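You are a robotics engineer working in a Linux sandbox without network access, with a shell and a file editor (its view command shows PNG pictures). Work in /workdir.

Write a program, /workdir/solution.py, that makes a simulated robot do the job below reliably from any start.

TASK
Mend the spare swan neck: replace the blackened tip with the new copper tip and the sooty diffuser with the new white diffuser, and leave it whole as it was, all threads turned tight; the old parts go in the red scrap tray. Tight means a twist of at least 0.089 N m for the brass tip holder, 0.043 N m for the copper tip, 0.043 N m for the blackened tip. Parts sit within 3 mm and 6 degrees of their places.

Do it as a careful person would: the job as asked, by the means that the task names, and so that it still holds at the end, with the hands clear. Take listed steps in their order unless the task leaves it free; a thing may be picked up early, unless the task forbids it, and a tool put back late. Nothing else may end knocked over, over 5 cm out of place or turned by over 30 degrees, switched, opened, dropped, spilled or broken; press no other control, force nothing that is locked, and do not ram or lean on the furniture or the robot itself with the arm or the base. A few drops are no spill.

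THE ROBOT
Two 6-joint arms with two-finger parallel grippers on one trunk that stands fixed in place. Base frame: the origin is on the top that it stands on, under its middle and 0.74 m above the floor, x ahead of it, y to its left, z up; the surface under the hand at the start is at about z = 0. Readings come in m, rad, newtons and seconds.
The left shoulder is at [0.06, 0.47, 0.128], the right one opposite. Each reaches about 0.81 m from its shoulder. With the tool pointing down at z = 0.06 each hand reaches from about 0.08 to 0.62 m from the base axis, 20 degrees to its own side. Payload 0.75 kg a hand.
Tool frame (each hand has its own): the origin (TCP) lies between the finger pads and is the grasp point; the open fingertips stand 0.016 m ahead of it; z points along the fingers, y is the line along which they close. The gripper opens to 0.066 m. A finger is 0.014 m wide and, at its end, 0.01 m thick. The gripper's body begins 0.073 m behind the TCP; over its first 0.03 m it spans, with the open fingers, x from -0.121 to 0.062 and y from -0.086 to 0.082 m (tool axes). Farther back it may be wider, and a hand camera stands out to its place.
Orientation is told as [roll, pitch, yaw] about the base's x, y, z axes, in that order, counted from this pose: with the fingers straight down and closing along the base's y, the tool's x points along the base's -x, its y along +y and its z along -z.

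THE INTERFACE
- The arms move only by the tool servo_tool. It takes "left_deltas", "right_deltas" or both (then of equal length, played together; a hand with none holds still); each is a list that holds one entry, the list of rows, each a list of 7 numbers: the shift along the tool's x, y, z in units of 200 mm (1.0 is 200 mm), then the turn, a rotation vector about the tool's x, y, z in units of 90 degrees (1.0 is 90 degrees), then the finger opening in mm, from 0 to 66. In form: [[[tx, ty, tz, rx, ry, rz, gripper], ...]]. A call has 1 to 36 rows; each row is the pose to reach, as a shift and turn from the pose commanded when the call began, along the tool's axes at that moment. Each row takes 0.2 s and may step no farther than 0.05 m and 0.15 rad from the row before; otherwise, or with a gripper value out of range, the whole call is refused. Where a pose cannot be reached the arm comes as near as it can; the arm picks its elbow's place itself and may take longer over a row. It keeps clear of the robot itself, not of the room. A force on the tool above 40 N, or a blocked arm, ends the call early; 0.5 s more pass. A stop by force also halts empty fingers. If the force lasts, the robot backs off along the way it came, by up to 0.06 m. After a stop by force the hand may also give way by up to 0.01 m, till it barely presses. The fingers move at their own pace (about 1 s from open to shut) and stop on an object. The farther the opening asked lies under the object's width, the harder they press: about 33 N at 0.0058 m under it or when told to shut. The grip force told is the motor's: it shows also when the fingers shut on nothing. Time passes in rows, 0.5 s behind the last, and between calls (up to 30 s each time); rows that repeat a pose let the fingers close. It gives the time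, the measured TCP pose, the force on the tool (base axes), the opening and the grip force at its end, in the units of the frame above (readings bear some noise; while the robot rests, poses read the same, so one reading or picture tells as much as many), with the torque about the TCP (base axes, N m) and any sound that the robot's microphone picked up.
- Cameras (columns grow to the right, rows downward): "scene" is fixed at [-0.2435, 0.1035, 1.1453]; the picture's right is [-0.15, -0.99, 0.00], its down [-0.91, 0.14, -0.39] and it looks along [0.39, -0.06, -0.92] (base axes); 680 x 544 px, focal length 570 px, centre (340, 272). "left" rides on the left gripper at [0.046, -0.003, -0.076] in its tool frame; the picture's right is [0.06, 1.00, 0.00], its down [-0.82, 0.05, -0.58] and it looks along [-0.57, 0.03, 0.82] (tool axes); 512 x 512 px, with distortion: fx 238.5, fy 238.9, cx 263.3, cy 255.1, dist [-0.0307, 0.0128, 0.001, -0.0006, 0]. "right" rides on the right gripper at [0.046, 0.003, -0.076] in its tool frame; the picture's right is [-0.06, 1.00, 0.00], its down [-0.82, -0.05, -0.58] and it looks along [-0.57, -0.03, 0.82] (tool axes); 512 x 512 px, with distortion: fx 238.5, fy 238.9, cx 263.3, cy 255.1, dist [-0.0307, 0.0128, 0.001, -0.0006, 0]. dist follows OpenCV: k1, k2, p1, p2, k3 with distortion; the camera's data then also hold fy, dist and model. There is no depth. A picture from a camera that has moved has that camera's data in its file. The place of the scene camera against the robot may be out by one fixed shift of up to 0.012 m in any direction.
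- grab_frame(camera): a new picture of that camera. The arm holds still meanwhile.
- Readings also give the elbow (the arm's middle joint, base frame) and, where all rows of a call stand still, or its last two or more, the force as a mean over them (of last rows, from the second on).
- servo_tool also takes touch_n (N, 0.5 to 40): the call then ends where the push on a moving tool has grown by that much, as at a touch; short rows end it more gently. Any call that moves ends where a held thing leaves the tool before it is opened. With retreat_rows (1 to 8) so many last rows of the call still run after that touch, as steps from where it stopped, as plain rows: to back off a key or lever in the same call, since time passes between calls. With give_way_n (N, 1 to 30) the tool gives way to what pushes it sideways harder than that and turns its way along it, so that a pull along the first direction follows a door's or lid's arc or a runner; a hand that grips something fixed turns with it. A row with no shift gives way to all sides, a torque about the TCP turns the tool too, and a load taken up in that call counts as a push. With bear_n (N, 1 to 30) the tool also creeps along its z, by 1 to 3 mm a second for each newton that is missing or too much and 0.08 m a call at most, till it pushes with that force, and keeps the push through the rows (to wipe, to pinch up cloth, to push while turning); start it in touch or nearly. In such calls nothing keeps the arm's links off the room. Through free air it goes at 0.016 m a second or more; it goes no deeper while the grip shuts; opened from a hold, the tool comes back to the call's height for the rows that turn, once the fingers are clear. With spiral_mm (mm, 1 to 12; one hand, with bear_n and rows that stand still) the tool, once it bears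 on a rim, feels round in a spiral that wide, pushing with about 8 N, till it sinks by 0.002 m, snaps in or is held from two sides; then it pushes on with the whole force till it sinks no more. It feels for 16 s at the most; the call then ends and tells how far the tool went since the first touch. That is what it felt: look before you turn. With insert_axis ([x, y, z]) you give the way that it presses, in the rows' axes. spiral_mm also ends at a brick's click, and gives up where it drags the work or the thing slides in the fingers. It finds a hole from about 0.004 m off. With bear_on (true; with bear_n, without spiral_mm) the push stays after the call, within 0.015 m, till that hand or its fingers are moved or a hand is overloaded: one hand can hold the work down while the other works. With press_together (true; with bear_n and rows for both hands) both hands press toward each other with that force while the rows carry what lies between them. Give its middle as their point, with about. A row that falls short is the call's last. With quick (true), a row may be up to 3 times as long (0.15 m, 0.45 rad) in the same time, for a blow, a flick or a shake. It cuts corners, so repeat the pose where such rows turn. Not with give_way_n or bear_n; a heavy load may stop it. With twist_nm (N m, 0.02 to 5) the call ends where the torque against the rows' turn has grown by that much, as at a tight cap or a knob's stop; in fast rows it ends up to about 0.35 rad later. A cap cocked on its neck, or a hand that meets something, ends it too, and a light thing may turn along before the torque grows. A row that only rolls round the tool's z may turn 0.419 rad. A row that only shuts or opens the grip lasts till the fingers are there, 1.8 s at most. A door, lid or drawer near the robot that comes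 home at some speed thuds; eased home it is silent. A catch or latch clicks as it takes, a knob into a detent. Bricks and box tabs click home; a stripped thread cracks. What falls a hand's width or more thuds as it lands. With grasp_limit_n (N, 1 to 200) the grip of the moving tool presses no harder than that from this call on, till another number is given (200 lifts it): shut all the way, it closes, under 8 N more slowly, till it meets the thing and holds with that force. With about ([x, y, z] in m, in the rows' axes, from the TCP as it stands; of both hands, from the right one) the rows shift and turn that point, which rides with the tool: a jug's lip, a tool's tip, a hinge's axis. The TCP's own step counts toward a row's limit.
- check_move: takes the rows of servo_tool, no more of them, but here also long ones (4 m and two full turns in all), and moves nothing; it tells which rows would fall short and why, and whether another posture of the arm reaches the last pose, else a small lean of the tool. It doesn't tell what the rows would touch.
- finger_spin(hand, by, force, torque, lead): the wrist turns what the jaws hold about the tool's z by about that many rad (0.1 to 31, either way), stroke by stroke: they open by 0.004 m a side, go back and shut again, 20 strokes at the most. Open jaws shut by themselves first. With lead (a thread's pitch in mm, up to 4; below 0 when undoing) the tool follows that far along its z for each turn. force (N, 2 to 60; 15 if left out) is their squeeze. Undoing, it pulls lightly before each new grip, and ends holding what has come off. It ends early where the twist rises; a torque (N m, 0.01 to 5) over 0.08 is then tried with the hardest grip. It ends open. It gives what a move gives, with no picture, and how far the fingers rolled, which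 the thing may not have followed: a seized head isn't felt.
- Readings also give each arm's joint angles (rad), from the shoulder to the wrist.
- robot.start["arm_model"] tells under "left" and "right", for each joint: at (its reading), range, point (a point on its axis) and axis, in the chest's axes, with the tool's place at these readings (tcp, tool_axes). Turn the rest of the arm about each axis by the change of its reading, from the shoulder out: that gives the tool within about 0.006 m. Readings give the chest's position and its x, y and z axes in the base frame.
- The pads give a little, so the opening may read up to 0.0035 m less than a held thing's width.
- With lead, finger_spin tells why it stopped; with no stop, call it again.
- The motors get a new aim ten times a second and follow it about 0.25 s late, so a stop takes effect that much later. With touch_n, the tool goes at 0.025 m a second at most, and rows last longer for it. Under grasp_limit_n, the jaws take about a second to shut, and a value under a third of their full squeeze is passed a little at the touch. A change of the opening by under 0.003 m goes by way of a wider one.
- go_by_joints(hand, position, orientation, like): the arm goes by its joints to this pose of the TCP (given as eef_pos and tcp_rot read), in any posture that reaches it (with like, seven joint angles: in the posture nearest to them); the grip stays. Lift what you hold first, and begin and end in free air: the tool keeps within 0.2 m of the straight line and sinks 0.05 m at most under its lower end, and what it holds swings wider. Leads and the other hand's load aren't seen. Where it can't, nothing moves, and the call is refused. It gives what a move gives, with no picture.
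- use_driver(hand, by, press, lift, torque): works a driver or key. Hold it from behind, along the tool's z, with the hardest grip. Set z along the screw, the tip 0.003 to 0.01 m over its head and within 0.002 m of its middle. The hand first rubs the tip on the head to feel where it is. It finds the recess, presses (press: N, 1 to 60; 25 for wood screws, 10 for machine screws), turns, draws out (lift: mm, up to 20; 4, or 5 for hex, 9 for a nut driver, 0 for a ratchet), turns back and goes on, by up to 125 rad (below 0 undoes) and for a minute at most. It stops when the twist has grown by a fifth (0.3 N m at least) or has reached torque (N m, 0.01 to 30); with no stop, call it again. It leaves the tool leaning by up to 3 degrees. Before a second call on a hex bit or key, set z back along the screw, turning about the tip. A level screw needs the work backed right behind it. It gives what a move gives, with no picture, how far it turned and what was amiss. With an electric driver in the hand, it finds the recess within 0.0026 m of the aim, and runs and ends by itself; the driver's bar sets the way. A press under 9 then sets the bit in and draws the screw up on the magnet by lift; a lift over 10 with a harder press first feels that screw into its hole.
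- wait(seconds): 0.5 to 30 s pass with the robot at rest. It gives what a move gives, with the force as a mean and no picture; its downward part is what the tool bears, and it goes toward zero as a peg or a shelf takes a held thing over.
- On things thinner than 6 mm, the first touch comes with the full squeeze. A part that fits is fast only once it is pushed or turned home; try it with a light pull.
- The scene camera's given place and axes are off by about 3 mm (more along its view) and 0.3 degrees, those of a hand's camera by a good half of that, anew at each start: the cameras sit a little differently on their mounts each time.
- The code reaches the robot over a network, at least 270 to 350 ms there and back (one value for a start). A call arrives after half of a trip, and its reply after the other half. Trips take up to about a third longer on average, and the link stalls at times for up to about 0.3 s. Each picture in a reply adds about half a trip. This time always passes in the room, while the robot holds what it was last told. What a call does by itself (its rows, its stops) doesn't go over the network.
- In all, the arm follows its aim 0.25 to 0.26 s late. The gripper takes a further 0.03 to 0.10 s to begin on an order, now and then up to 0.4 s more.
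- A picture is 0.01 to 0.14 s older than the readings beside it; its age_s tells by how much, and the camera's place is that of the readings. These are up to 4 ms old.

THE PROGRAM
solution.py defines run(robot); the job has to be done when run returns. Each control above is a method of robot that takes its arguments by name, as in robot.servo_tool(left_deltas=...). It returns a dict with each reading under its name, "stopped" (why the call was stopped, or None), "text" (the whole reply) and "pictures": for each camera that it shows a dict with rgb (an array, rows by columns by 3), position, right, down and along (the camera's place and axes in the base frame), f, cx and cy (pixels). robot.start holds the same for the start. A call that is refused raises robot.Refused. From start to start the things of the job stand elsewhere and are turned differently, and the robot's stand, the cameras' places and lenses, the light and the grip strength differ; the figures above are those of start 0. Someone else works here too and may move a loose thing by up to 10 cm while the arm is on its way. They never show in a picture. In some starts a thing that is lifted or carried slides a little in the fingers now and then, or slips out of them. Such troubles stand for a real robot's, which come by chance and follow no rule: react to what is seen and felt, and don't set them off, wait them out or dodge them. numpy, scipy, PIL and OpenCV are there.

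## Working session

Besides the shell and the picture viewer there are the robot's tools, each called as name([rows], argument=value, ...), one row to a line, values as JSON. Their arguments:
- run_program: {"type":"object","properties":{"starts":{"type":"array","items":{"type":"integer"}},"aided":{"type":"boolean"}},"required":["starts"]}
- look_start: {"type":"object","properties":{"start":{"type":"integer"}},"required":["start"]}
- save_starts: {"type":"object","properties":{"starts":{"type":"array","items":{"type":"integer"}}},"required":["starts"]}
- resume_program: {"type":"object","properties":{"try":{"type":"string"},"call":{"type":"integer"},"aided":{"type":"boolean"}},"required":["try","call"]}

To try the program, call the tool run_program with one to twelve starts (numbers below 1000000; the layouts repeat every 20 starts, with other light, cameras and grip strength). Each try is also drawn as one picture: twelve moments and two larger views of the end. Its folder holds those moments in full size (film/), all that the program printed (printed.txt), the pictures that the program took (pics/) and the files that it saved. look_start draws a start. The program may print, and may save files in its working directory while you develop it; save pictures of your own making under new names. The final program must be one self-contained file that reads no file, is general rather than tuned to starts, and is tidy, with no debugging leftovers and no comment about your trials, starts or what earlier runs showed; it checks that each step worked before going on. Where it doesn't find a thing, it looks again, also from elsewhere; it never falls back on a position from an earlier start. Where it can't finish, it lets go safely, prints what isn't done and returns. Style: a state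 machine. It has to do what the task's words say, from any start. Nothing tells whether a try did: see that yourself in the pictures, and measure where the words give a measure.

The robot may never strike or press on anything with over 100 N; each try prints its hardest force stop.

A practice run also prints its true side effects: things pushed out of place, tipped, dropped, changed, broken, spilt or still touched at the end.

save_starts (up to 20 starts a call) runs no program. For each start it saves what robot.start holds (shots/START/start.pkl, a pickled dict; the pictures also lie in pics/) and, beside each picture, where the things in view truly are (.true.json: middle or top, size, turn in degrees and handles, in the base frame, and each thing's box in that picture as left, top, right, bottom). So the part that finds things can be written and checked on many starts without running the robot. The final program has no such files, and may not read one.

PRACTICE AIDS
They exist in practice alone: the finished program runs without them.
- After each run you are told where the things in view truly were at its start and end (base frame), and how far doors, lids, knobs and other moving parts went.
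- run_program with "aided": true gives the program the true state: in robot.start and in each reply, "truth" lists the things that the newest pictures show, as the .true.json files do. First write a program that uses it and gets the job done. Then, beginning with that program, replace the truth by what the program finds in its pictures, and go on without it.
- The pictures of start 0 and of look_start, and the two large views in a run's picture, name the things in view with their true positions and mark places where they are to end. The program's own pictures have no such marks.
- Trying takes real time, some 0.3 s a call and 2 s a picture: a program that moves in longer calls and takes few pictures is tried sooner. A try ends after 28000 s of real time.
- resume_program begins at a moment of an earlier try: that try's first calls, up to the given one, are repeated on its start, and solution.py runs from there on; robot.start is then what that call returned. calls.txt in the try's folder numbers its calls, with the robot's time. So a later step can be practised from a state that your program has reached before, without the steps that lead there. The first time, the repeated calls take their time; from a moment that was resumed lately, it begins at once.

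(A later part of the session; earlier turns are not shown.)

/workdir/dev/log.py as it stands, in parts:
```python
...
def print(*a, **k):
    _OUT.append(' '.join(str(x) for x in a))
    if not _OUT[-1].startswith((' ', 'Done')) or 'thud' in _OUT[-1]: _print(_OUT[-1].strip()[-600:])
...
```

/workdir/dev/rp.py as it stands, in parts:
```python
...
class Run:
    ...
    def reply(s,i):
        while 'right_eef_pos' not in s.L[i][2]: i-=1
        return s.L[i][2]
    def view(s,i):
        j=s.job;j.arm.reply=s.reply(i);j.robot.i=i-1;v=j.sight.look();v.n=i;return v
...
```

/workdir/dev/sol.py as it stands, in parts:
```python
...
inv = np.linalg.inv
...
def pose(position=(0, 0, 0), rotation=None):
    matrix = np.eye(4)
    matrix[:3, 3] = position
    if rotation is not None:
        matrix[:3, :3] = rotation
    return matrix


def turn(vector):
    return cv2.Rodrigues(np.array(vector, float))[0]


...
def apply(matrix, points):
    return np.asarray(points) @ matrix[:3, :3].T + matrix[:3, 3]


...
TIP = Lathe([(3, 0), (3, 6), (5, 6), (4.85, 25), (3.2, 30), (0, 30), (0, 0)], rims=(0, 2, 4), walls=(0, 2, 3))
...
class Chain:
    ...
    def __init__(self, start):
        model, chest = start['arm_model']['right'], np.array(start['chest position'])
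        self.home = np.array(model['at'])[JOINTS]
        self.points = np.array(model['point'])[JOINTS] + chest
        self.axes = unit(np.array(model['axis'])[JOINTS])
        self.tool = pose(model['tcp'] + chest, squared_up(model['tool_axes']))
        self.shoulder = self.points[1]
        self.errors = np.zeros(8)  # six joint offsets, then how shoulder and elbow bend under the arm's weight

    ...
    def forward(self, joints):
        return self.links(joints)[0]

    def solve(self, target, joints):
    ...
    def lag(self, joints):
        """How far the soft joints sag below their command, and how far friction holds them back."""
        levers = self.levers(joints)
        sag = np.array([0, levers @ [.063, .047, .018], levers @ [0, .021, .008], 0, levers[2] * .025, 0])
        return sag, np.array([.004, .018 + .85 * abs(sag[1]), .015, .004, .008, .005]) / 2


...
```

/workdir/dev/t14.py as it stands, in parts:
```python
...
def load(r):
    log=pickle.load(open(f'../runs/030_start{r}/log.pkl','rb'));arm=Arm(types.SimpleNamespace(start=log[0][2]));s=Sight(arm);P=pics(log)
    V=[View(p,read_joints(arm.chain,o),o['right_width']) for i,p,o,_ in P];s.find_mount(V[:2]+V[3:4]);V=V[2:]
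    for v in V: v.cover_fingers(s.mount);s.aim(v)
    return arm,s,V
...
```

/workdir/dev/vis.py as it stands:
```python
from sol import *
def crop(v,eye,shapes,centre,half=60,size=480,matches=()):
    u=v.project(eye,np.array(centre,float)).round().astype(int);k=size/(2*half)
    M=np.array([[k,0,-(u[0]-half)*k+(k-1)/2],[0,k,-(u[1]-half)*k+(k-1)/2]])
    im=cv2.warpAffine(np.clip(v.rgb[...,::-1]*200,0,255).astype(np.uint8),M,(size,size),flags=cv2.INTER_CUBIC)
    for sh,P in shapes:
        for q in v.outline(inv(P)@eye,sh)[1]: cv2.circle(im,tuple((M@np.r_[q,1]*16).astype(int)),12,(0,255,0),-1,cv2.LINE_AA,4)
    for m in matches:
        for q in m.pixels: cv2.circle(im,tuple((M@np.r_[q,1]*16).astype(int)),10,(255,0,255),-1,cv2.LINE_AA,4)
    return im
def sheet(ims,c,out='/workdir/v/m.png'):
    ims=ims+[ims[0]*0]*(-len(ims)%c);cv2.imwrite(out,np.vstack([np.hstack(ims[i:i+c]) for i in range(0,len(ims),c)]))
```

```bash
cd /workdir; cut -c1-230 runs/040_start17/detail.txt | head -150
```

```text
    errors [ 0.   0.9 -0.7 -0.8 -2.2  1.  -1.1  1. ] [233.6 -73.3  -2.6] [ 114.8 -265.3   -2.9]
    candidates [24] [([114.0, -237.0, 17.0], [0.0, 0.0, 1.0])]
    candidates [24] [([217.0, -204.0, -3.0], [-0.0, -0.0, 1.0]), ([217.0, -203.0, -4.0], [-0.0, -0.0, 1.0])]
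  [24] t=57 -> take_up  tool [ 107.6 -275.2  159.2] w 0.0658 
  [25] t=72 -> grip_mounted  tool [ 107.3 -274.6  160.1] w 0.0500 
    track_neck [31] at [233.5 -73.4  -2.6] moved [ 0.1 -0.1 -0. ] tilt [-0. -0.] share 0.91
  [33] t=88 -> lift  tool [233.7 -73.1 162.9] w 0.0269 swan [203 -57  75]/-40/0 white[ 104 -238   28]/-89/0 coppe[ 207 -204   15]/79/0 nicke[223 -74 154]/-40/0 black[223 -74 179]/-40/0 red s[168 143  14]/-87/0 brass[223 -74 157]/-
      [35] heard: pop
    look [36] at [232.9 -75.6 203.4] moved [-0.7 -0.  -0.3] tilt [0.2 0.1] share 0.79
  [36] t=94 -> deliver  tool [233.3 -74.9 256.7] w 0.0269 
      [38] heard: thud
park: the part has slipped out of the fingers
  [41] t=106 -> find  tool [ 270.  -419.1  288.7] w 0.0389 
    shows_on_neck [46] at [233.  -73.3 104.9] moved [ -0.8  -0.4 -20.6] tilt [-0. -0.] share 0.38
    candidates [48] [([258.0, -348.0, 11.0], [-1.0, -0.3, -0.0]), ([178.0, -373.0, 11.0], [1.0, 0.3, -0.0])]
    refine [53] at [ 257.5 -347.7   11.8] moved [-0.8 -0.5 -0.1] tilt [-55.3 -15.1] share 0.91
    refine [53] at [ 177.3 -370.4   11.4] moved [-0.8 -0.2  0.8] tilt [55.  16.1] share 0.70
    refine [53] at [ 257.2 -346.9   11.7] moved [0.2 2.5 0.1] tilt [-55.  -15.9] share 0.82
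    refine [53] at [ 257.4 -347.7   11.8] moved [ 0.1 -0.   0. ] tilt [-55.3 -15.1] share 0.90
    refine [53] at [ 257.6 -348.2   12.1] moved [-0.2 -2.9  0.1] tilt [-55.4 -14.7] share 0.92
    refine [53] at [ 177.6 -371.5   12.3] moved [-0.2  1.4  0.7] tilt [54.6 17.5] share 0.68
    refine [53] at [ 177.2 -370.3   12.1] moved [ 0.  -0.7  0.6] tilt [55.  15.9] share 0.67
    refine [53] at [ 176.6 -367.6   12.2] moved [-0.  -1.2  0.7] tilt [55.9 12.5] share 0.55
  [53] t=143 -> grip_loose  tool [ 217.2 -359.7  140.3] w 0.0500 swan [203 -57  75]/-40/0 white[ 104 -238   28]/-89/0 coppe[ 207 -204   15]/79/0 nicke[ 208 -359   14]/-74/90 black[223 -74 179]/-40/0 brass[223 -74 157]/-40/0 sooty[
    grip 1 [0.62, -0.25, 2.63, 0.01, 0.79, 0.34] z [-0.0, -0.0, -1.0] room 2.6
    grip_loose [59] at [ 258.  -347.7   12.1] moved [ 0.  -0.4 -0.5] tilt [-55.4 -14.7] share 0.75
  [62] t=163 -> lift  tool [ 217.6 -358.5   15.5] w 0.0268 swan [203 -57  75]/-40/0 white[ 104 -238   28]/-89/0 coppe[ 207 -204   15]/79/0 nicke[ 208 -359   14]/-75/90 black[223 -74 179]/-40/0 brass[223 -74 157]/-40/0 sooty[223 -7
    look [65] at [ 255.6 -350.2   35.8] moved [-0.5 -0.   0.1] tilt [-55.4 -14.6] share 0.70
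  [65] t=168 -> deliver  tool [ 215.4 -360.8   39.9] w 0.0268 
park: the part has slipped out of the fingers
  [72] t=192 -> find  tool [ 406.3 -580.4  148.1] w 0.0390 
    shows_on_neck [78] at [233.2 -73.3 105.2] moved [ -0.3  -0.4 -20.3] tilt [-0. -0.] share 0.38
    candidates [81] [([367.0, -600.0, 11.0], [0.9, 0.4, -0.0]), ([366.0, -599.0, 11.0], [0.9, 0.4, -0.0]), ([366.0, -599.0, 11.0], [0.9, 0.4, -0.0])]
    refine [86] at [ 367.  -599.2   10.1] moved [0.8 0.1 0.4] tilt [51.6 24.8] share 0.86
    refine [86] at [ 442.9 -562.7    9.4] moved [ 1.4  0.3 -0.7] tilt [-51.6 -25. ] share 0.57
    refine [86] at [ 367.1 -599.4    9.8] moved [0.2 3.2 0.2] tilt [51.6 25. ] share 0.85
    refine [86] at [ 367.  -599.2   10. ] moved [ 0.1 -0.   0. ] tilt [51.6 24.8] share 0.86
    refine [86] at [ 366.9 -599.    10.1] moved [ 0.  -3.1  0.1] tilt [51.8 24.5] share 0.86
    refine [86] at [ 441.8 -561.2   10.2] moved [-0.   1.5  0. ] tilt [-50.6 -26.8] share 0.49
    refine [86] at [ 443.1 -562.8    9.9] moved [ 0.2  0.2 -0.4] tilt [-51.7 -24.7] share 0.59
    refine [86] at [ 443.7 -564.5    9.9] moved [ 0.2 -1.5 -0.2] tilt [-52.5 -22.8] share 0.53
  [86] t=236 -> grip_loose  tool [ 404.1 -581.2  139.5] w 0.0501 swan [203 -57  75]/-40/0 white[ 104 -238   28]/-89/0 coppe[ 207 -204   15]/79/0 nicke[ 396 -578   14]/116/90 black[223 -74 179]/-40/0 brass[223 -74 157]/-40/0 sooty[
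    grip 2 [-0.31, 0.24, 2.02, 0.01, 0.92, -0.77] z [-0.0, 0.0, -1.0] room 0.5
    grip_loose [91] at [ 366.9 -599.1   10.1] moved [-0.  -0.1 -0.1] tilt [51.8 24.5] share 0.89
  [97] t=255 -> lift  tool [ 405.3 -581.1   14.6] w 0.0270 swan [203 -57  75]/-40/0 white[ 104 -238   28]/-89/0 coppe[ 207 -204   15]/79/0 nicke[ 396 -578   14]/115/90 black[223 -74 179]/-40/0 brass[223 -74 157]/-40/0 sooty[223 -7
lift: the part has slipped out of the fingers
  [103] t=268 -> find  tool [ 404.3 -580.3  148.3] w 0.0390 
    shows_on_neck [109] at [233.2 -73.5 105.9] moved [ -0.1  -0.7 -19.6] tilt [-0. -0.] share 0.38
    candidates [112] [([362.0, -607.0, 11.0], [0.9, 0.4, -0.0]), ([363.0, -607.0, 11.0], [0.9, 0.4, -0.0]), ([363.0, -607.0, 11.0], [0.9, 0.4, -0.0])]
    refine [117] at [ 363.2 -607.6   10. ] moved [ 1.  -0.6  0.6] tilt [51.7 24.8] share 0.87
    refine [117] at [ 439.3 -571.8    8.9] moved [ 1.9  0.9 -0.7] tilt [-51.9 -24.2] share 0.58
    refine [117] at [ 363.4 -607.9    9.6] moved [0.4 3.  0.2] tilt [51.5 25.2] share 0.85
    refine [117] at [ 363.3 -607.7    9.9] moved [ 0.1 -0.   0. ] tilt [51.6 24.8] share 0.87
    refine [117] at [ 363.1 -607.4   10. ] moved [ 0.1 -3.1  0.1] tilt [51.8 24.5] share 0.87
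    refine [117] at [ 438.2 -569.5    9.9] moved [ 0.2  1.4 -0.1] tilt [-50.6 -26.9] share 0.53
    refine [117] at [ 439.4 -571.4    9.8] moved [ 0.3  0.3 -0.3] tilt [-51.7 -24.6] share 0.60
    refine [117] at [ 439.9 -572.9    9.7] moved [ 0.4 -1.5 -0.2] tilt [-52.6 -22.8] share 0.54
  [117] t=313 -> grip_loose  tool [ 400.4 -589.6  139. ] w 0.0501 swan [203 -57  75]/-40/0 white[ 104 -238   28]/-89/0 coppe[ 207 -204   15]/79/0 nicke[ 392 -587   14]/116/90 black[223 -74 179]/-40/0 brass[223 -74 157]/-40/0 sooty
    grip 4 [-0.38, 0.2, 2.08, 0.01, 0.9, -0.85] z [-0.0, 0.0, -1.0] room 0.4
    grip_loose [126] at [ 363.4 -607.6    9.9] moved [-0.   0.   0.2] tilt [51.6 24.8] share 0.75
  [132] t=338 -> lift  tool [ 382.8 -598.1   14.4] w 0.0266 swan [203 -57  75]/-40/0 white[ 104 -238   28]/-89/0 coppe[ 207 -204   15]/79/0 nicke[ 392 -586   13]/116/90 black[223 -74 179]/-40/0 brass[223 -74 157]/-40/0 sooty[223 -
    look [135] at [ 361.6 -607.3   31.5] moved [-0.1 -0.  -0. ] tilt [51.5 25.1] share 0.61
  [135] t=343 -> deliver  tool [ 381.  -597.9   35.7] w 0.0266 
    look [137] at [ 368.6 -598.5   28.5] moved [-0.1 -0.  -0.1] tilt [51.7 24.7] share 0.65
    set_down [19.5, 19.7, 20.8, 21.2, 21.6, 21.6, 17.8, 17.1, 17.1, 16.0, 15.9, 15.9] [-3.3, 1.1, 17.3]
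  [152] t=368 -> find  tool [ 390.9 -591.7   54.5] w 0.0463 
    refine [159] at [ 370.7 -599.7    8.7] moved [1.4 0.1 0.3] tilt [51.8 24.4] share 0.88
    refine [159] at [ 446.9 -563.8    8.2] moved [ 1.9  0.4 -0.5] tilt [-51.8 -24.5] share 0.61
    refine [159] at [ 370.9 -599.9    8.4] moved [0.3 3.  0.2] tilt [51.6 24.8] share 0.86
    refine [159] at [ 370.8 -599.6    8.4] moved [ 0.3 -0.   0.1] tilt [51.8 24.4] share 0.87
    refine [159] at [ 370.4 -599.1    8.8] moved [-0.1 -2.7  0.1] tilt [52.3 23.4] share 0.74
    refine [159] at [ 446.  -562.4    8.9] moved [0.6 1.7 0. ] tilt [-51.  -26.2] share 0.58
    refine [159] at [ 447.  -564.     8.8] moved [ 0.6  0.2 -0.2] tilt [-51.9 -24.3] share 0.59
    refine [159] at [ 447.5 -565.6    8.8] moved [ 0.7 -1.4  0. ] tilt [-52.7 -22.4] share 0.59
  [159] t=386 -> grip_loose  tool [ 407.9 -581.2  141.5] w 0.0505 swan [203 -57  75]/-40/0 white[ 104 -238   28]/-89/0 coppe[ 207 -204   15]/79/0 nicke[ 400 -579   13]/115/90 black[223 -74 179]/-40/0 brass[223 -74 157]/-40/0 sooty
    grip 4 [-0.38, 0.36, 1.82, 0.2, 1.19, -0.93] z [-0.11, 0.22, -0.97] room -0.1
    grip_loose [166] at [ 370.3 -599.4    8.4] moved [-0.   0.4 -0.4] tilt [51.8 24.4] share 0.86
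  [172] t=405 -> lift  tool [ 419.8 -577.3   21.3] w 0.0272 swan [203 -57  75]/-40/0 white[ 104 -238   28]/-89/0 coppe[ 207 -204   15]/79/0 nicke[ 399 -577   14]/115/90 black[223 -74 179]/-40/0 brass[223 -74 157]/-40/0 sooty[223 -
    look [175] at [ 371.8 -604.5   32.5] moved [-0.6 -0.  -0.3] tilt [51.8 24.5] share 0.83
  [175] t=410 -> deliver  tool [ 422.4 -583.7   43.9] w 0.0272 
    look [177] at [ 369.7 -599.7   31.1] moved [-0.  0. -0.] tilt [51.7 24.6] share 0.90
    set_down [29.3, 29.1, 26.3, 25.9, 23.6, 23.4, 23.4] [-1.9, -0.5, 11.8]
  [187] t=427 -> find  tool [ 421.4 -577.2   54.9] w 0.0472 
    refine [194] at [ 369.1 -598.4    9.7] moved [ 0.5  2.9 -0.7] tilt [51.8 24.5] share 0.91
    refine [194] at [ 445.4 -562.8    9. ] moved [ 1.5 -2.4  0.5] tilt [-51.9 -24.2] share 0.60
    refine [194] at [ 369.3 -598.7    9.5] moved [0.2 3.  0.2] tilt [51.5 25. ] share 0.89
    refine [194] at [ 369.  -598.4    9.7] moved [ 0.  0. -0.] tilt [51.8 24.5] share 0.92
    refine [194] at [ 369.  -598.2    9.7] moved [-0.  -3.2  0.2] tilt [51.9 24.3] share 0.91
    refine [194] at [ 444.3 -560.9    9.8] moved [ 0.3  1.6 -0. ] tilt [-50.8 -26.5] share 0.51
    refine [194] at [ 445.3 -562.5    9.6] moved [ 0.5  0.2 -0.2] tilt [-51.8 -24.4] share 0.57
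    refine [194] at [ 445.8 -564.1    9.6] moved [ 0.5 -1.5 -0.1] tilt [-52.6 -22.6] share 0.57
  [194] t=444 -> grip_loose  tool [ 408.6 -583.3  140.7] w 0.0502 swan [203 -57  75]/-40/0 white[ 104 -238   28]/-89/0 coppe[ 207 -204   15]/79/0 nicke[ 399 -578   14]/116/90 black[223 -74 179]/-40/0 brass[223 -74 157]/-40/0 sooty
    grip 6 [-0.2, 0.16, 2.14, -0.3, 0.75, -0.44] z [0.11, -0.22, -0.97] room 0.6
    grip_loose [205] at [ 369.6 -598.8    9.7] moved [-0.  -0.7  0.3] tilt [51.8 24.5] share 0.87
  [211] t=470 -> lift  tool [ 408.5 -581.2   21.7] w 0.0263 swan [203 -57  75]/-40/0 white[ 104 -238   28]/-89/0 coppe[ 207 -204   15]/79/0 nicke[ 400 -581   14]/115/90 black[223 -74 179]/-40/0 brass[223 -74 157]/-40/0 sooty[223 -
    look [214] at [ 367.8 -595.3   33.8] moved [ 0.6  0.  -0.1] tilt [51.8 24.4] share 0.77
  [214] t=475 -> deliver  tool [ 405.3 -574.4   45.4] w 0.0263 
    look [218] at [ 369.4 -599.7   31.3] moved [-0.2 -0.  -0. ] tilt [51.7 24.7] share 0.77
    set_down [29.7, 29.9, 28.9, 26.5, 25.3, 24.1, 23.5, 23.6] [-2.6, 0.7, 5.9]
  [229] t=502 -> find  tool [ 410.5 -582.5   54.8] w 0.0464 
    refine [236] at [ 370.2 -598.7    9.5] moved [ 0.6  1.7 -0.1] tilt [51.8 24.6] share 0.90
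    refine [236] at [ 446.5 -562.9    8.7] moved [ 1.7 -1.2 -0.2] tilt [-51.9 -24.3] share 0.62
    refine [236] at [ 370.4 -598.9    9.2] moved [0.3 3.1 0.2] tilt [51.6 24.9] share 0.89
    refine [236] at [ 370.2 -598.7    9.4] moved [ 0.1 -0.   0. ] tilt [51.8 24.6] share 0.91
    refine [236] at [ 370.1 -598.5    9.6] moved [-0.1 -3.1  0.1] tilt [51.9 24.3] share 0.87
    refine [236] at [ 445.3 -561.     9.5] moved [0.6 1.5 0. ] tilt [-50.7 -26.7] share 0.50
    refine [236] at [ 446.5 -562.9    9.3] moved [ 0.8  0.3 -0.3] tilt [-51.9 -24.3] share 0.61
    refine [236] at [ 447.  -564.2    9.4] moved [ 0.7 -1.6 -0.1] tilt [-52.6 -22.7] share 0.62
  [236] t=519 -> grip_loose  tool [ 408.4 -582.6  139.2] w 0.0504 swan [203 -57  75]/-40/0 white[ 104 -238   28]/-89/0 coppe[ 207 -204   15]/79/0 nicke[ 400 -578   14]/116/90 black[223 -74 179]/-40/0 brass[223 -74 157]/-40/0 sooty
    grip 7 [-0.31, 0.25, 2.01, 0.01, 0.92, -0.77] z [-0.0, 0.0, -1.0] room 0.2
    grip_loose [246] at [ 370.3 -598.8    9.4] moved [-0.  -0.2  0.1] tilt [51.8 24.6] share 0.87
  [252] t=540 -> lift  tool [ 408.2 -579.7   14.4] w 0.0267 swan [203 -57  75]/-40/0 white[ 104 -238   28]/-89/0 coppe[ 207 -204   15]/79/0 nicke[ 399 -577   14]/116/90 black[223 -74 179]/-40/0 brass[223 -74 157]/-40/0 sooty[223 -
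    look [255] at [ 369.9 -597.9   34.3] moved [-0.3 -0.  -0.1] tilt [51.8 24.5] share 0.69
  [255] t=545 -> deliver  tool [ 408.4 -579.7   38.7] w 0.0267 
    look [257] at [ 370.3 -599.5   30.9] moved [-0.1 -0.  -0. ] tilt [51.8 24.4] share 0.74
    set_down [21.8, 22.3, 22.0, 21.7, 19.2, 18.1, 16.1, 16.1, 15.9, 15.9] [-1.7, 1.0, 14.6]
  [270] t=566 -> find  tool [ 408.6 -581.2   54.1] w 0.0467 
    refine [277] at [ 374.6 -609.1    7.5] moved [  2.6 -10.   -0.2] tilt [51.8 24.5] share 0.86
    refine [277] at [ 450.4 -572.8    7.4] moved [2.9 9.8 0.1] tilt [-51.5 -25.1] share 0.63
    refine [277] at [ 374.7 -609.4    7.2] moved [0.3 3.1 0.2] tilt [51.6 24.9] share 0.85
    refine [277] at [ 374.6 -609.2    7.1] moved [ 0.4 -0.1  0. ] tilt [51.8 24.6] share 0.85
    refine [277] at [ 374.5 -608.9    7.6] moved [-0.1 -3.1  0.1] tilt [51.9 24.3] share 0.84
    refine [277] at [ 449.7 -571.5    7.8] moved [0.7 1.5 0. ] tilt [-50.7 -26.7] share 0.62
    refine [277] at [ 450.5 -573.     7.6] moved [ 0.8 -0.2 -0.1] tilt [-51.6 -24.9] share 0.62
    refine [277] at [ 451.1 -574.7    7.5] moved [ 0.9 -1.7  0.1] tilt [-52.5 -22.8] share 0.57
  [277] t=583 -> grip_loose  tool [ 409.1 -582.2  140.3] w 0.0500 swan [203 -57  75]/-40/0 white[ 104 -238   28]/-89/0 coppe[ 207 -204   15]/79/0 nicke[ 404 -588   13]/116/90 black[223 -74 179]/-40/0 brass[223 -74 157]/-40/0 sooty
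    grip 8 [-0.31, 0.29, 1.94, 0.01, 0.94, -0.77] z [-0.0, 0.0, -1.0] room -1.6
    grip_loose [288] at [ 374.2 -609.     7.1] moved [-0.   0.3 -0.3] tilt [51.8 24.6] share 0.82
  [294] t=604 -> lift  tool [ 424.2 -585.    14.5] w 0.0266 swan [203 -57  75]/-40/0 white[ 104 -238   28]/-89/0 coppe[ 207 -204   15]/79/0 nicke[ 404 -588   13]/116/90 black[223 -74 179]/-40/0 brass[223 -74 157]/-40/0 sooty[223 -
    look [297] at [ 373.4 -608.    27.6] moved [4.9 0.  0.2] tilt [51.7 24.7] share 0.65
  [297] t=609 -> deliver  tool [ 423.2 -584.2   39.6] w 0.0266 
    look [299] at [ 369.5 -599.3   29.7] moved [ 1.3 -0.  -0.2] tilt [51.7 24.7] share 0.85
    set_down [30.3, 30.7, 32.0, 30.2, 32.4, 28.9, 27.9, 27.6, 25.0, 24.5, 24.1, 24.0] [-2.5, 1.4, 17.3]
  [314] t=633 -> find  tool [ 419.8 -576.2   54.7] w 0.0465 
    refine [321] at [ 369.6 -600.1    9.2] moved [ 0.5  0.4 -0.4] tilt [51.7 24.7] share 0.83
    refine [321] at [ 445.9 -563.9    7.3] moved [ 2.6 -0.  -0.1] tilt [-51.7 -24.8] share 0.61
    refine [321] at [ 369.7 -600.4    9.2] moved [0.  3.1 0.2] tilt [51.5 25.1] share 0.80
    refine [321] at [ 369.5 -600.1    9.2] moved [-0.  0. -0.] tilt [51.7 24.7] share 0.83
    refine [321] at [ 369.3 -599.9    9.6] moved [-0.4 -3.  -0. ] tilt [51.9 24.2] share 0.83
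    refine [321] at [ 444.7 -562.2    8.2] moved [ 1.   1.5 -0.2] tilt [-50.5 -27. ] share 0.54
    refine [321] at [ 445.8 -563.8    7.9] moved [ 1.2  0.1 -0.5] tilt [-51.6 -24.9] share 0.59
    refine [321] at [ 446.4 -565.4    8. ] moved [ 1.1 -1.6 -0.3] tilt [-52.5 -22.8] share 0.59
  [321] t=650 -> grip_loose  tool [ 408.  -582.3  140.9] w 0.0502 swan [203 -57  75]/-40/0 white[ 104 -238   28]/-89/0 coppe[ 207 -204   15]/79/0 nicke[ 399 -579   13]/116/90 black[223 -74 179]/-40/0 brass[223 -74 157]/-40/0 sooty
    grip 9 [-0.44, 0.3, 1.92, 0.19, 1.16, -1.0] z [-0.11, 0.22, -0.97] room -0.1
    grip_loose [335] at [ 369.8 -599.8    9.2] moved [-0.   0.2  0.3] tilt [51.7 24.7] share 0.70
  [341] t=676 -> lift  tool [ 389.2 -591.4   21.4] w 0.0268 swan [203 -57  75]/-40/0 white[ 104 -238   28]/-89/0 coppe[ 207 -204   15]/79/0 nicke[ 398 -577   14]/115/90 black[223 -74 179]/-40/0 brass[223 -74 157]/-40/0 sooty[223 -
    look [344] at [ 369.  -604.8   34.3] moved [-0.7 -0.  -0.4] tilt [51.6 24.9] share 0.49
  [344] t=681 -> deliver  tool [ 389.7 -597.9   45.1] w 0.0268 
    look [346] at [ 369.2 -599.9   31.2] moved [-0.2 -0.  -0. ] tilt [51.8 24.6] share 0.51
    set_down [29.8, 27.7, 25.7, 24.5, 23.5, 23.5, 23.3] [-0.2, 0.4, 12.7]
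```

```bash
cd /workdir/dev; cat calls.py; python3 - <<'E'
import pickle
L=pickle.load(open('/workdir/runs/040_start17/log.pkl','rb'))
for i in (87,88,118,119,120,121): print(i,L[i][0],L[i][2]['text'][:900],'\n')
E
python3 calls.py 040_start17 62 72;python3 calls.py 040_start17 96 101
```

```text
from rp import *
def calls(name,a,b):
    L=pickle.load(open(f'/workdir/runs/{name}/log.pkl','rb'))
    for i in range(a,min(b+1,len(L))):
        n,kw,o=L[i]
        if 'right_eef_pos' not in o: print(i,n);continue
        r=np.array(kw['right_deltas'][0]) if 'right_deltas' in kw else None
        print(i,n[:5],'' if r is None else '%2d rows %s'%(len(r),np.round(r[-1]*[200,200,200,90,90,90,1])),{k:v for k,v in kw.items() if k[-2:] in('_n','nm')} or '','t %.1f'%o['clock'],np.round(np.array(o['right_eef_pos'])*1000,1),'w %.4f g %.0f'%(o['right_width'],o['right_grip_force']),'F',o['right_ft_force'],(o['stopped'] or '')[-45:],[l for l in o['text'].split('\n') if 'heard' in l] or '')
if __name__=='__main__': calls(sys.argv[1],int(sys.argv[2]),int(sys.argv[3]))
87 check_move right hand would fall short: row 9, 10, 11, 12, 13, 14, 15, 16, 17, 18, 19 (row 9: joint 6 at its end (1 is at the shoulder); short by 0.001 m and 0.593 rad; another posture of the arm reaches the last pose) 

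88 check_move every row is in reach 

118 check_move right hand would fall short: row 9, 10, 11, 12, 13, 14, 15, 16, 17, 18, 19 (row 9: joint 6 at its end (1 is at the shoulder); short by 0.002 m and 0.611 rad; another posture of the arm reaches the last pose) 

119 check_move right hand would fall short: row 9, 10, 11, 12, 13, 14, 15, 16, 17, 18 (row 9: joint 6 at its end (1 is at the shoulder); short by 0.002 m and 0.908 rad; another posture of the arm reaches the last pose) 

120 check_move right hand would fall short: row 9, 10, 11, 12, 13, 14, 15, 16, 17, 18 (row 9: joint 6 at its end (1 is at the shoulder); short by 0.001 m and 0.873 rad; another posture of the arm reaches the last pose) 

121 check_move every row is in reach 

62 servo  2 rows [0. 0. 0. 0. 0. 0. 0.]  t 162.9 [ 208.6 -362.6   16.3] w 0.0268 g 33 F [0.8, 0.4, 0.1]  
63 servo 10 rows [  0.  -0. -14.  -0.  -0.  -0.   0.]  t 165.8 [ 207.9 -363.5   29.3] w 0.0268 g 33 F [0.4, -0.1, -1.6]  
64 servo  5 rows [  1.  -1. -11.   0.   0.   0.   0.]  t 167.7 [ 206.3 -364.7   40.6] w 0.0268 g 33 F [0.0, 1.2, -3.0]  
65 grab_frame
66 servo 10 rows [   9.   -1. -191.   -0.   -0.   -1.    0.]  t 171.5 [ 204.9 -364.6  228. ] w 0.0268 g 33 F [0.3, 1.2, -2.1]  
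67 servo 30 rows [-124. -258.  -10.   -2.    1.  169.    0.]  t 178.5 [ 397.5 -577.2  231.7] w 0.0268 g 33 F [0.1, -0.5, -2.2]  
68 servo 20 rows [  3.   7. 196.  -0.  -0.   1.   0.]  t 183.5 [ 400.6 -577.1   43.2] w 0.0000 g 23 F [-2.3, 1.0, 5.4]  
69 go_by   t 184.5 [ 400.7 -577.2   43.2] w 0.0000 g 23 F [-1.1, 0.0, 2.8] l; the commanded pose is now the measured one 
70 servo  2 rows [ 0.  0.  0.  0.  0.  0. 39.]  t 186.4 [ 400.7 -577.1   43.2] w 0.0390 g 0 F [0.9, -0.3, 0.1]  
71 servo  8 rows [ -0.  -0. -20.  -0.   0.   0.  39.]  t 188.9 [ 399.4 -576.4   60.9] w 0.0390 g 0 F [-0.1, 0.2, -0.4]  
72 servo 10 rows [ -2.  -3. -88.   0.  -0.  -0.  39.]  t 191.9 [ 397.8 -575.   149.5] w 0.0390 g 0 F [-2.4, 1.2, -1.3]  
96 servo  4 rows [-0.  0.  0.  0.  0. -0. 43.]  t 253.7 [ 396.4 -576.4   16.1] w 0.0429 g 0 F [-2.0, 0.6, 4.3]  
97 servo  2 rows [0. 0. 0. 0. 0. 0. 0.]  t 255.4 [ 396.7 -576.1   16.1] w 0.0270 g 32 F [-0.4, 0.8, 3.8]  
98 servo 10 rows [ -0.   0. -15.   0.  -0.  -0.   0.]  t 258.4 [ 395.5 -576.3   27.1] w 0.0270 g 33 F [0.5, -0.8, -0.7]  
99 servo  5 rows [ 1.  1. -9. -0.  0. -0.  0.]  t 260.2 [ 395.  -575.7   43.3] w 0.0000 g 23 F [-0.9, 0.6, 7.0]  
100 go_by   t 261.3 [ 395.1 -575.9   43.3] w 0.0000 g 23 F [-0.7, -0.4, 4.6] l; the commanded pose is now the measured one 
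101 servo  2 rows [ 0.  0.  0.  0.  0.  0. 39.]  t 263.1 [ 395.1 -575.9   43.3] w 0.0390 g 0 F [-0.2, 0.3, -0.5]  
```

```bash
cd /workdir/dev; cat > t48.py <<'E'
from rp import *
R=Run('040_start17');j=R.job;a=j.arm
print(R.L[0][2]['arm_model']['right']['range'])
a.reply=R.reply(86);q=a.joints;print(q)
rows=np.array(R.L[87][1]['right_deltas'][0]);T0=a.chain.forward(q-a.chain.lag(q)[0])
for i,r in enumerate(rows):
    T=T0@pose(r[:3]*.2,turn(r[3:6]*np.pi/2));q=a.chain.solve(T,q);print(i+1,q,T[:3,3],T[:3,2])
E
python3 t48.py
```

```text
[[-3.05433, 3.05433], [-1.81514, 1.22173], [0.0, 0.0], [0.03491, 3.10669], [-3.05433, 3.05433], [-1.8326, 2.19911], [-3.05433, 3.05433]]
[-0.31  0.04  1.82  0.01  1.32 -1.02]
1 [-0.31  0.    1.76  0.01  1.39 -1.02] [ 0.4  -0.58  0.17] [-0.01  0.02 -1.  ]
2 [-0.31 -0.01  1.7   0.01  1.47 -1.02] [ 0.4  -0.58  0.19] [-0.01  0.02 -1.  ]
3 [-0.31 -0.02  1.63  0.01  1.54 -1.03] [ 0.39 -0.58  0.22] [-0.01  0.02 -1.  ]
4 [-0.31 -0.02  1.56  0.01  1.62 -1.03] [ 0.39 -0.58  0.24] [-0.01  0.02 -1.  ]
5 [-0.3  -0.01  1.54  0.01  1.62 -0.72] [ 0.4  -0.57  0.24] [-0.01  0.02 -1.  ]
6 [-0.28  0.02  1.51  0.01  1.63  0.12] [ 0.41 -0.57  0.24] [-0.01  0.02 -1.  ]
7 [-0.26  0.05  1.47  0.01  1.64  0.95] [ 0.42 -0.56  0.24] [-0.01  0.01 -1.  ]
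8 [-0.24  0.08  1.42  0.01  1.65  1.79] [ 0.43 -0.56  0.24] [-0.01  0.01 -1.  ]
9 [-0.22  0.12  1.38  0.01  1.66  2.62] [ 0.44 -0.55  0.24] [-0.01  0.02 -1.  ]
10 [-0.2   0.17  1.37 -0.04  1.69  2.63] [ 0.44 -0.55  0.22] [-0.1  -0.02 -0.99]
11 [-0.15  0.3   1.34 -0.14  1.77  2.64] [ 0.44 -0.55  0.18] [-0.28 -0.09 -0.95]
12 [-0.11  0.44  1.31 -0.23  1.84  2.65] [ 0.45 -0.55  0.14] [-0.45 -0.17 -0.88]
13 [-0.07  0.6   1.25 -0.31  1.92  2.65] [ 0.45 -0.55  0.11] [-0.6  -0.24 -0.76]
14 [-0.04  0.78  1.17 -0.39  2.02  2.64] [ 0.45 -0.55  0.07] [-0.72 -0.32 -0.62]
15 [-0.06  0.74  1.31 -0.39  1.91  2.67] [ 0.43 -0.57  0.05] [-0.72 -0.32 -0.62]
16 [-0.09  0.71  1.44 -0.4   1.81  2.69] [ 0.41 -0.58  0.03] [-0.72 -0.32 -0.61]
17 [-0.08  0.7   1.47 -0.4   1.8   2.7 ] [ 0.4  -0.57  0.03] [-0.72 -0.32 -0.61]
18 [-0.06  0.72  1.35 -0.39  1.9   2.68] [ 0.42 -0.56  0.05] [-0.72 -0.32 -0.62]
19 [-0.04  0.76  1.21 -0.39  2.    2.65] [ 0.44 -0.55  0.07] [-0.72 -0.32 -0.62]
```

```bash
cd /workdir; grep -n -B22 -A22 'stayed behind' runs/040_start12/detail.txt | cut -c1-200; echo; tail -42 runs/040_start19/detail.txt | cut -c1-200
```

```text
13-    set_down [54.2, 55.1, 52.5, 52.0, 51.2, 51.0, 50.7] [-6.4, -0.3, 23.2]
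14-    park [51] at [ 270.  -418.9    0.2] moved [-1.1  0.4  0. ] tilt [-0.3 -0.3] share 0.77
15-  [51] t=118 -> next_step  tool [ 271.6 -419.4  114.9] w 0.0470 swan [240 -63  75]/-109/0 white[ 127 -223   28]/-86/0 coppe[ 114 -117   15]/-30/0 nicke[ 273 -427   42]/-163/0 black[231 -88 179]/-10
16-Done: take the shroud off
17-  [52] t=120 -> grip_mounted  tool [ 271.6 -419.2  114.9] w 0.0500 
18-    track_neck [58] at [220.1 -80.3  -0.6] moved [ 0.  -0.5  0. ] tilt [-0.  0.] share 0.75
19-  [62] t=139 -> secure  tool [220.4 -80.2 166.4] w 0.0138 
20-    tighten True 17 12 22 14 27 19
21-  [70] t=148 -> next_step  tool [220.7 -80.4 166.4] w 0.0339 swan [240 -63  75]/-109/0 white[ 127 -223   28]/-86/0 coppe[ 114 -117   15]/-30/0 nicke[ 273 -427   42]/-163/0 black[231 -88 179]/-121/0
22-Done: tighten the holder, so that it stays when the tip is undone
23-  [71] t=149 -> grip_mounted  tool [220.4 -80.2 166.6] w 0.0499 
24-    track_neck [77] at [219.9 -79.5  -0.6] moved [-0.3 -0.9 -0. ] tilt [-0.  0.] share 0.74
25-  [79] t=167 -> unscrew  tool [220.3 -79.3 189.2] w 0.0082 
26-    track_neck [83] at [220.7 -79.7  -0.6] moved [-0.   0.8 -0. ] tilt [-0.  0.] share 0.76
27-    track_neck [88] at [220.3 -79.9  -0.6] moved [ 0.3 -0.4 -0. ] tilt [-0.  0.] share 0.78
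28-    track_neck [93] at [220.4 -79.9  -0.6] moved [-0.   0.1 -0. ] tilt [-0.  0.] share 0.77
29-    track_neck [98] at [220.3 -79.6  -0.6] moved [-0.2 -0.2  0. ] tilt [-0.  0.] share 0.73
30-    track_neck [103] at [220.8 -79.7  -0.6] moved [-0.1  0.5  0. ] tilt [-0. -0.] share 0.72
31-    pull True [191.4, 195.7]
32-  [106] t=252 -> lift  tool [221.4 -80.  199.3] w 0.0085 swan [240 -63  75]/-109/0 white[ 127 -223   28]/-86/0 coppe[ 114 -117   15]/-30/0 nicke[ 273 -427   42]/-163/0 black[232 -88 188]/61/0 red s
33-    look [109] at [222.5 -79.7 192.3] moved [-0.2  0.  -0.9] tilt [-0.6 -0.4] share 0.43
34-    look [109] at [222.9 -79.5 164.4] moved [ -0.3   0.  -16.8] tilt [-0.6 -0.4] share 0.70
35:lift: the blackened tip has stayed behind
36-  [114] t=265 -> find  tool [222.3 -79.2 239.9] w 0.0405 
37-    shows_on_neck [122] at [220.4 -80.  167.3] moved [0.2 0.  1.9] tilt [-0. -0.] share 0.79
38-  [122] t=286 -> grip_mounted  tool [220.3 -79.7 223.5] w 0.0507 
39-    track_neck [128] at [220.1 -79.9  -0.6] moved [-0.  -0.3  0. ] tilt [-0. -0.] share 0.74
40-  [130] t=304 -> unscrew  tool [220.4 -80.2 192.4] w 0.0081 
41-    pull True [190.2, 195.5]
42-  [132] t=314 -> lift  tool [220.8 -79.9 199.2] w 0.0086 swan [240 -63  75]/-109/0 white[ 127 -223   28]/-86/0 coppe[ 114 -117   15]/-30/0 nicke[ 273 -427   42]/-163/0 black[232 -88 190]/-30/0 red 
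43-    look [135] at [220.9 -79.8 193.3] moved [-0.   0.  -0.6] tilt [-0.3 -0.2] share 0.57
44-  [135] t=318 -> deliver  tool [220.8 -80.  218.8] w 0.0086 
45-    look [138] at [192.9   2.9 227.6] moved [ 0.  -0.   0.1] tilt [ 18.8 -26. ] share 0.64
46-    tray area 91 [ 91.8 141.8   0. ]
47-    look [141] at [ 91.6 164.1 127.3] moved [-0.1 -0.  -0.1] tilt [ -1.5 -27.6] share 0.61
48-    lower left -2.0 calls 1 [False]
49-    tray area 211 [ 91.7 143.2   0. ]
50-  [149] t=354 -> next_step  tool [200.4  -9.  250.9] w 0.0289 swan [240 -63  75]/-109/0 white[ 127 -223   28]/-86/0 coppe[ 114 -117   15]/-30/0 nicke[ 273 -427   42]/-163/0 black[107 147   9]/174/9
51-Done: scrap the blackened tip
52-  [150] t=356 -> grip_mounted  tool [200.3  -8.9 251.3] w 0.0502 
53-    track_neck [155] at [220.7 -79.1  -0.6] moved [-1.1 -0.3 -0. ] tilt [-0. -0.] share 0.74
54-  [158] t=375 -> unscrew  tool [220.4 -79.3 166.5] w 0.0136 
55-    track_neck [162] at [220.7 -79.5  -0.6] moved [ 0.4  0.1 -0. ] tilt [-0.  0.] share 0.73
56-    track_neck [167] at [220.4 -79.5  -0.6] moved [ 0.1 -0.2 -0. ] tilt [-0.  0.] share 0.73
57-    track_neck [172] at [220.6 -79.5  -0.6] moved [-0.   0.2 -0. ] tilt [-0.  0.] share 0.72

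    lower left -0.3 calls 1 [False]
  [424] t=952 -> screw  tool [188.8 -96.1 191.7] w 0.0084 
    pull False [191.8, 191.9, 191.8]
    track_neck [432] at [187.8 -97.5  -1.8] moved [ 0.8 -0.   0. ] tilt [-0. -0.] share 0.77
    track_neck [442] at [187.7 -97.1  -1.8] moved [-0.3 -0.2  0. ] tilt [-0. -0.] share 0.73
    track_neck [448] at [187.7 -97.2  -1.8] moved [ 0.1 -0.   0. ] tilt [-0. -0.] share 0.74
    tighten False 3 3 4 5
    track_neck [457] at [187.9 -97.1  -1.8] moved [-0.3  0.2  0. ] tilt [-0. -0.] share 0.75
    tighten True 1 4 3 4 -1 3 0 3 0 0 3 4 4 4 5 5 3 2 2 1 -1 4 5 3 5 1 3 6 6 7 10 7 5 8 22 13
  [496] t=1081 -> check  tool [187.9 -97.2 188.7] w 0.0282 
    shows_on_neck [504] at [187.8 -97.5 161.9] moved [ 0.4  0.1 -2.3] tilt [-0. -0.] share 0.74
  [504] t=1097 -> next_step  tool [187.6 -97.7 223.2] w 0.0282 swan [191 -71  75]/-113/0 white[181 -96 136]/-99/0 coppe[181 -95 179]/123/0 nicke[ 267 -535   42]/158/0 black[172 165   9]/-11/90 red s[1
Done: screw the copper tip in
    refine [512] at [ 270.2 -540.4   -3. ] moved [ 0.2  0.  -0.7] tilt [-0.4  0.1] share 0.71
  [512] t=1118 -> grip_loose  tool [ 270.3 -540.9  139.9] w 0.0504 swan [191 -71  75]/-113/0 white[181 -96 136]/-99/0 coppe[181 -95 179]/123/0 nicke[ 267 -535   42]/158/0 black[172 165   9]/-11/90 bra
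    grip 1 [-0.32, -0.26, 2.48, 0.04, 0.93, -0.0] z [-0.0, 0.0, -1.0] room 37.2
    grip_loose [518] at [ 270.4 -540.5   -3. ] moved [ 0.2 -0.   0. ] tilt [-0.4  0.1] share 0.75
  [520] t=1136 -> lift  tool [ 270.  -540.3   49.9] w 0.0271 swan [191 -71  75]/-113/0 white[181 -96 136]/-99/0 coppe[181 -95 179]/123/0 nicke[ 267 -535   42]/158/0 black[172 165   9]/-11/90 brass[181
    look [523] at [ 269.4 -540.3   22.3] moved [ 0.1 -0.   1.1] tilt [-0.3  0.1] share 0.72
  [523] t=1141 -> deliver  tool [ 268.9 -540.1   74.1] w 0.0271 
      [525] heard: thud
mount: the part has slipped out of the fingers
  [528] t=1154 -> find  tool [ 199.9 -150.7  282.5] w 0.0388 
    shows_on_neck [533] at [187.6 -97.5 104.3] moved [  0.1  -0.5 -21.9] tilt [-0. -0.] share 0.34
    candidates [535] [([221.0, -266.0, -3.0], [0.0, -0.0, 1.0])]
    refine [540] at [ 221.6 -265.6   -2.4] moved [0.4 0.4 0.3] tilt [0. 0.] share 0.78
  [540] t=1188 -> grip_loose  tool [ 221.7 -265.9  140.5] w 0.0498 swan [191 -71  75]/-113/0 white[181 -96 136]/-99/0 coppe[181 -95 179]/123/0 nicke[ 216 -263   42]/-166/0 black[172 165   9]/-11/90 re
    grip 1 [0.9, -0.13, 2.35, 0.04, 0.93, -0.0] z [-0.0, -0.0, -1.0] room 16.5
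    grip_loose [546] at [ 222.  -265.5   -2.4] moved [0.4 0.1 0. ] tilt [0. 0.] share 0.83
  [549] t=1207 -> lift  tool [ 222.  -265.3   50.5] w 0.0270 swan [191 -71  75]/-113/0 white[181 -96 136]/-99/0 coppe[181 -95 179]/123/0 nicke[ 216 -263   42]/-166/0 black[172 165   9]/-11/90 red s[16
    look [552] at [ 221.  -267.4   22.8] moved [-0.2 -0.   0.7] tilt [0.3 0.2] share 0.83
  [552] t=1212 -> deliver  tool [ 221.5 -266.9   75. ] w 0.0270 
    look [555] at [187.9 -99.1 215.4] moved [-0.1 -0.   0.1] tilt [-0.  0.] share 0.97
    look [557] at [188.4 -97.6 203.1] moved [-0. -0.  0.] tilt [-0.  0.] share 0.99
    track_neck [557] at [188.  -97.6  -1.8] moved [ 0.3 -0.1 -0. ] tilt [-0. -0.] share 0.81
    lower left -5.3 calls 1 [False]
      [561] heard: snap
  [563] t=1241 -> check  tool [188.  -97.  162.7] w 0.0470 
    shows_on_neck [568] at [187.9 -97.2 109.1] moved [  0.2  -0.4 -17.1] tilt [-0. -0.] share 0.91
  [568] t=1253 -> next_step  tool [187.7 -96.9 253.8] w 0.0470 swan [191 -71  75]/-113/0 white[181 -96 136]/-99/0 coppe[181 -95 179]/123/0 nicke[181 -95 154]/-147/0 black[172 165   9]/-11/90 red s[165
Done: push the shroud on
cpu 58 calls 571 pics 102
```

```bash
cd /workdir/dev; python3 calls.py 040_start12 103 114; cat > t49.py <<'E'
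from rp import *
R=Run('040_start12')
ims=[]
for f in R.F:
    if f[1][-1] in (109,135) and f[0]=='look':
        v=R.view(f[1][-1]);ims.append(crop(v,v.camera,[(TIP,f[4])],apply(v.tool,[0,0,.02]),60));print(f[1],f[5],inv(v.tool)@f[4][:,3])
for n in (109,135):
    v=R.view(n);ims.append(crop(v,v.camera,[],apply(v.tool,[0,0,.02]),60));print([ (t['name'],t['centre']) for t in R.L[n][2]['truth'] if 'tip' in t['name']])
sheet(ims,3)
E
python3 t49.py
```

```text
103 grab_frame
104 servo  2 rows [0. 0. 0. 0. 0. 0. 0.]  t 241.8 [232.4 -81.2 191.1] w 0.0085 g 33 F [-0.2, -0.3, 0.0]  
105 servo 34 rows [ 0. -0. -1.  0. -0. 90.  0.]  t 249.5 [233.  -81.9 191.4] w 0.0085 g 33 F [1.6, 0.7, -0.3]  
106 servo  7 rows [ 1.  1. -6.  0.  0.  0.  0.]  t 251.9 [233.7 -81.6 195.7] w 0.0085 g 33 F [0.4, 1.2, 0.0]  
107 servo 10 rows [  2.   0. -14.  -0.   0.   0.   0.]  t 254.8 [234.1 -81.6 209.5] w 0.0085 g 34 F [0.0, 0.1, -0.8]  
108 servo  4 rows [ 1.  0. -5. -0.  0.  0.  0.]  t 256.5 [234.5 -81.3 214.6] w 0.0085 g 33 F [0.0, -1.7, -1.1]  
109 grab_frame
110 go_by   t 258.1 [234.5 -81.2 214.8] w 0.0085 g 33 F [1.4, 0.1, -0.6]  
111 servo  2 rows [ 0.  0.  0.  0.  0.  0. 28.]  t 259.7 [234.4 -81.1 215.1] w 0.0285 g 0 F [-0.5, -0.8, 0.0]  
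112 go_by   t 260.7 [234.1 -81.  215.3] w 0.0285 g 0 F [0.6, -0.7, -1.0]  
113 servo  2 rows [ 0.  0.  0.  0.  0.  0. 40.]  t 262.1 [234.6 -81.2 215.5] w 0.0405 g 0 F [0.6, -0.4, -0.5]  
114 servo  9 rows [  2.   1. -20.  -0.   0.   0.  40.]  t 264.8 [234.8 -80.3 236.3] w 0.0405 g 0 F [1.0, 3.0, 1.0]  
[109] 0.42857142857142855 [0.   0.   0.03 1.  ]
[109] 0.7 [0.   0.   0.05 1.  ]
[135] 0.5714285714285714 [0.   0.   0.03 1.  ]
[('brass tip holder', [0.231, -0.088, 0.157]), ('copper tip', [0.114, -0.117, 0.015]), ('blackened tip', [0.233, -0.088, 0.207])]
[('brass tip holder', [0.231, -0.088, 0.157]), ('copper tip', [0.114, -0.117, 0.015]), ('blackened tip', [0.232, -0.088, 0.209])]
```

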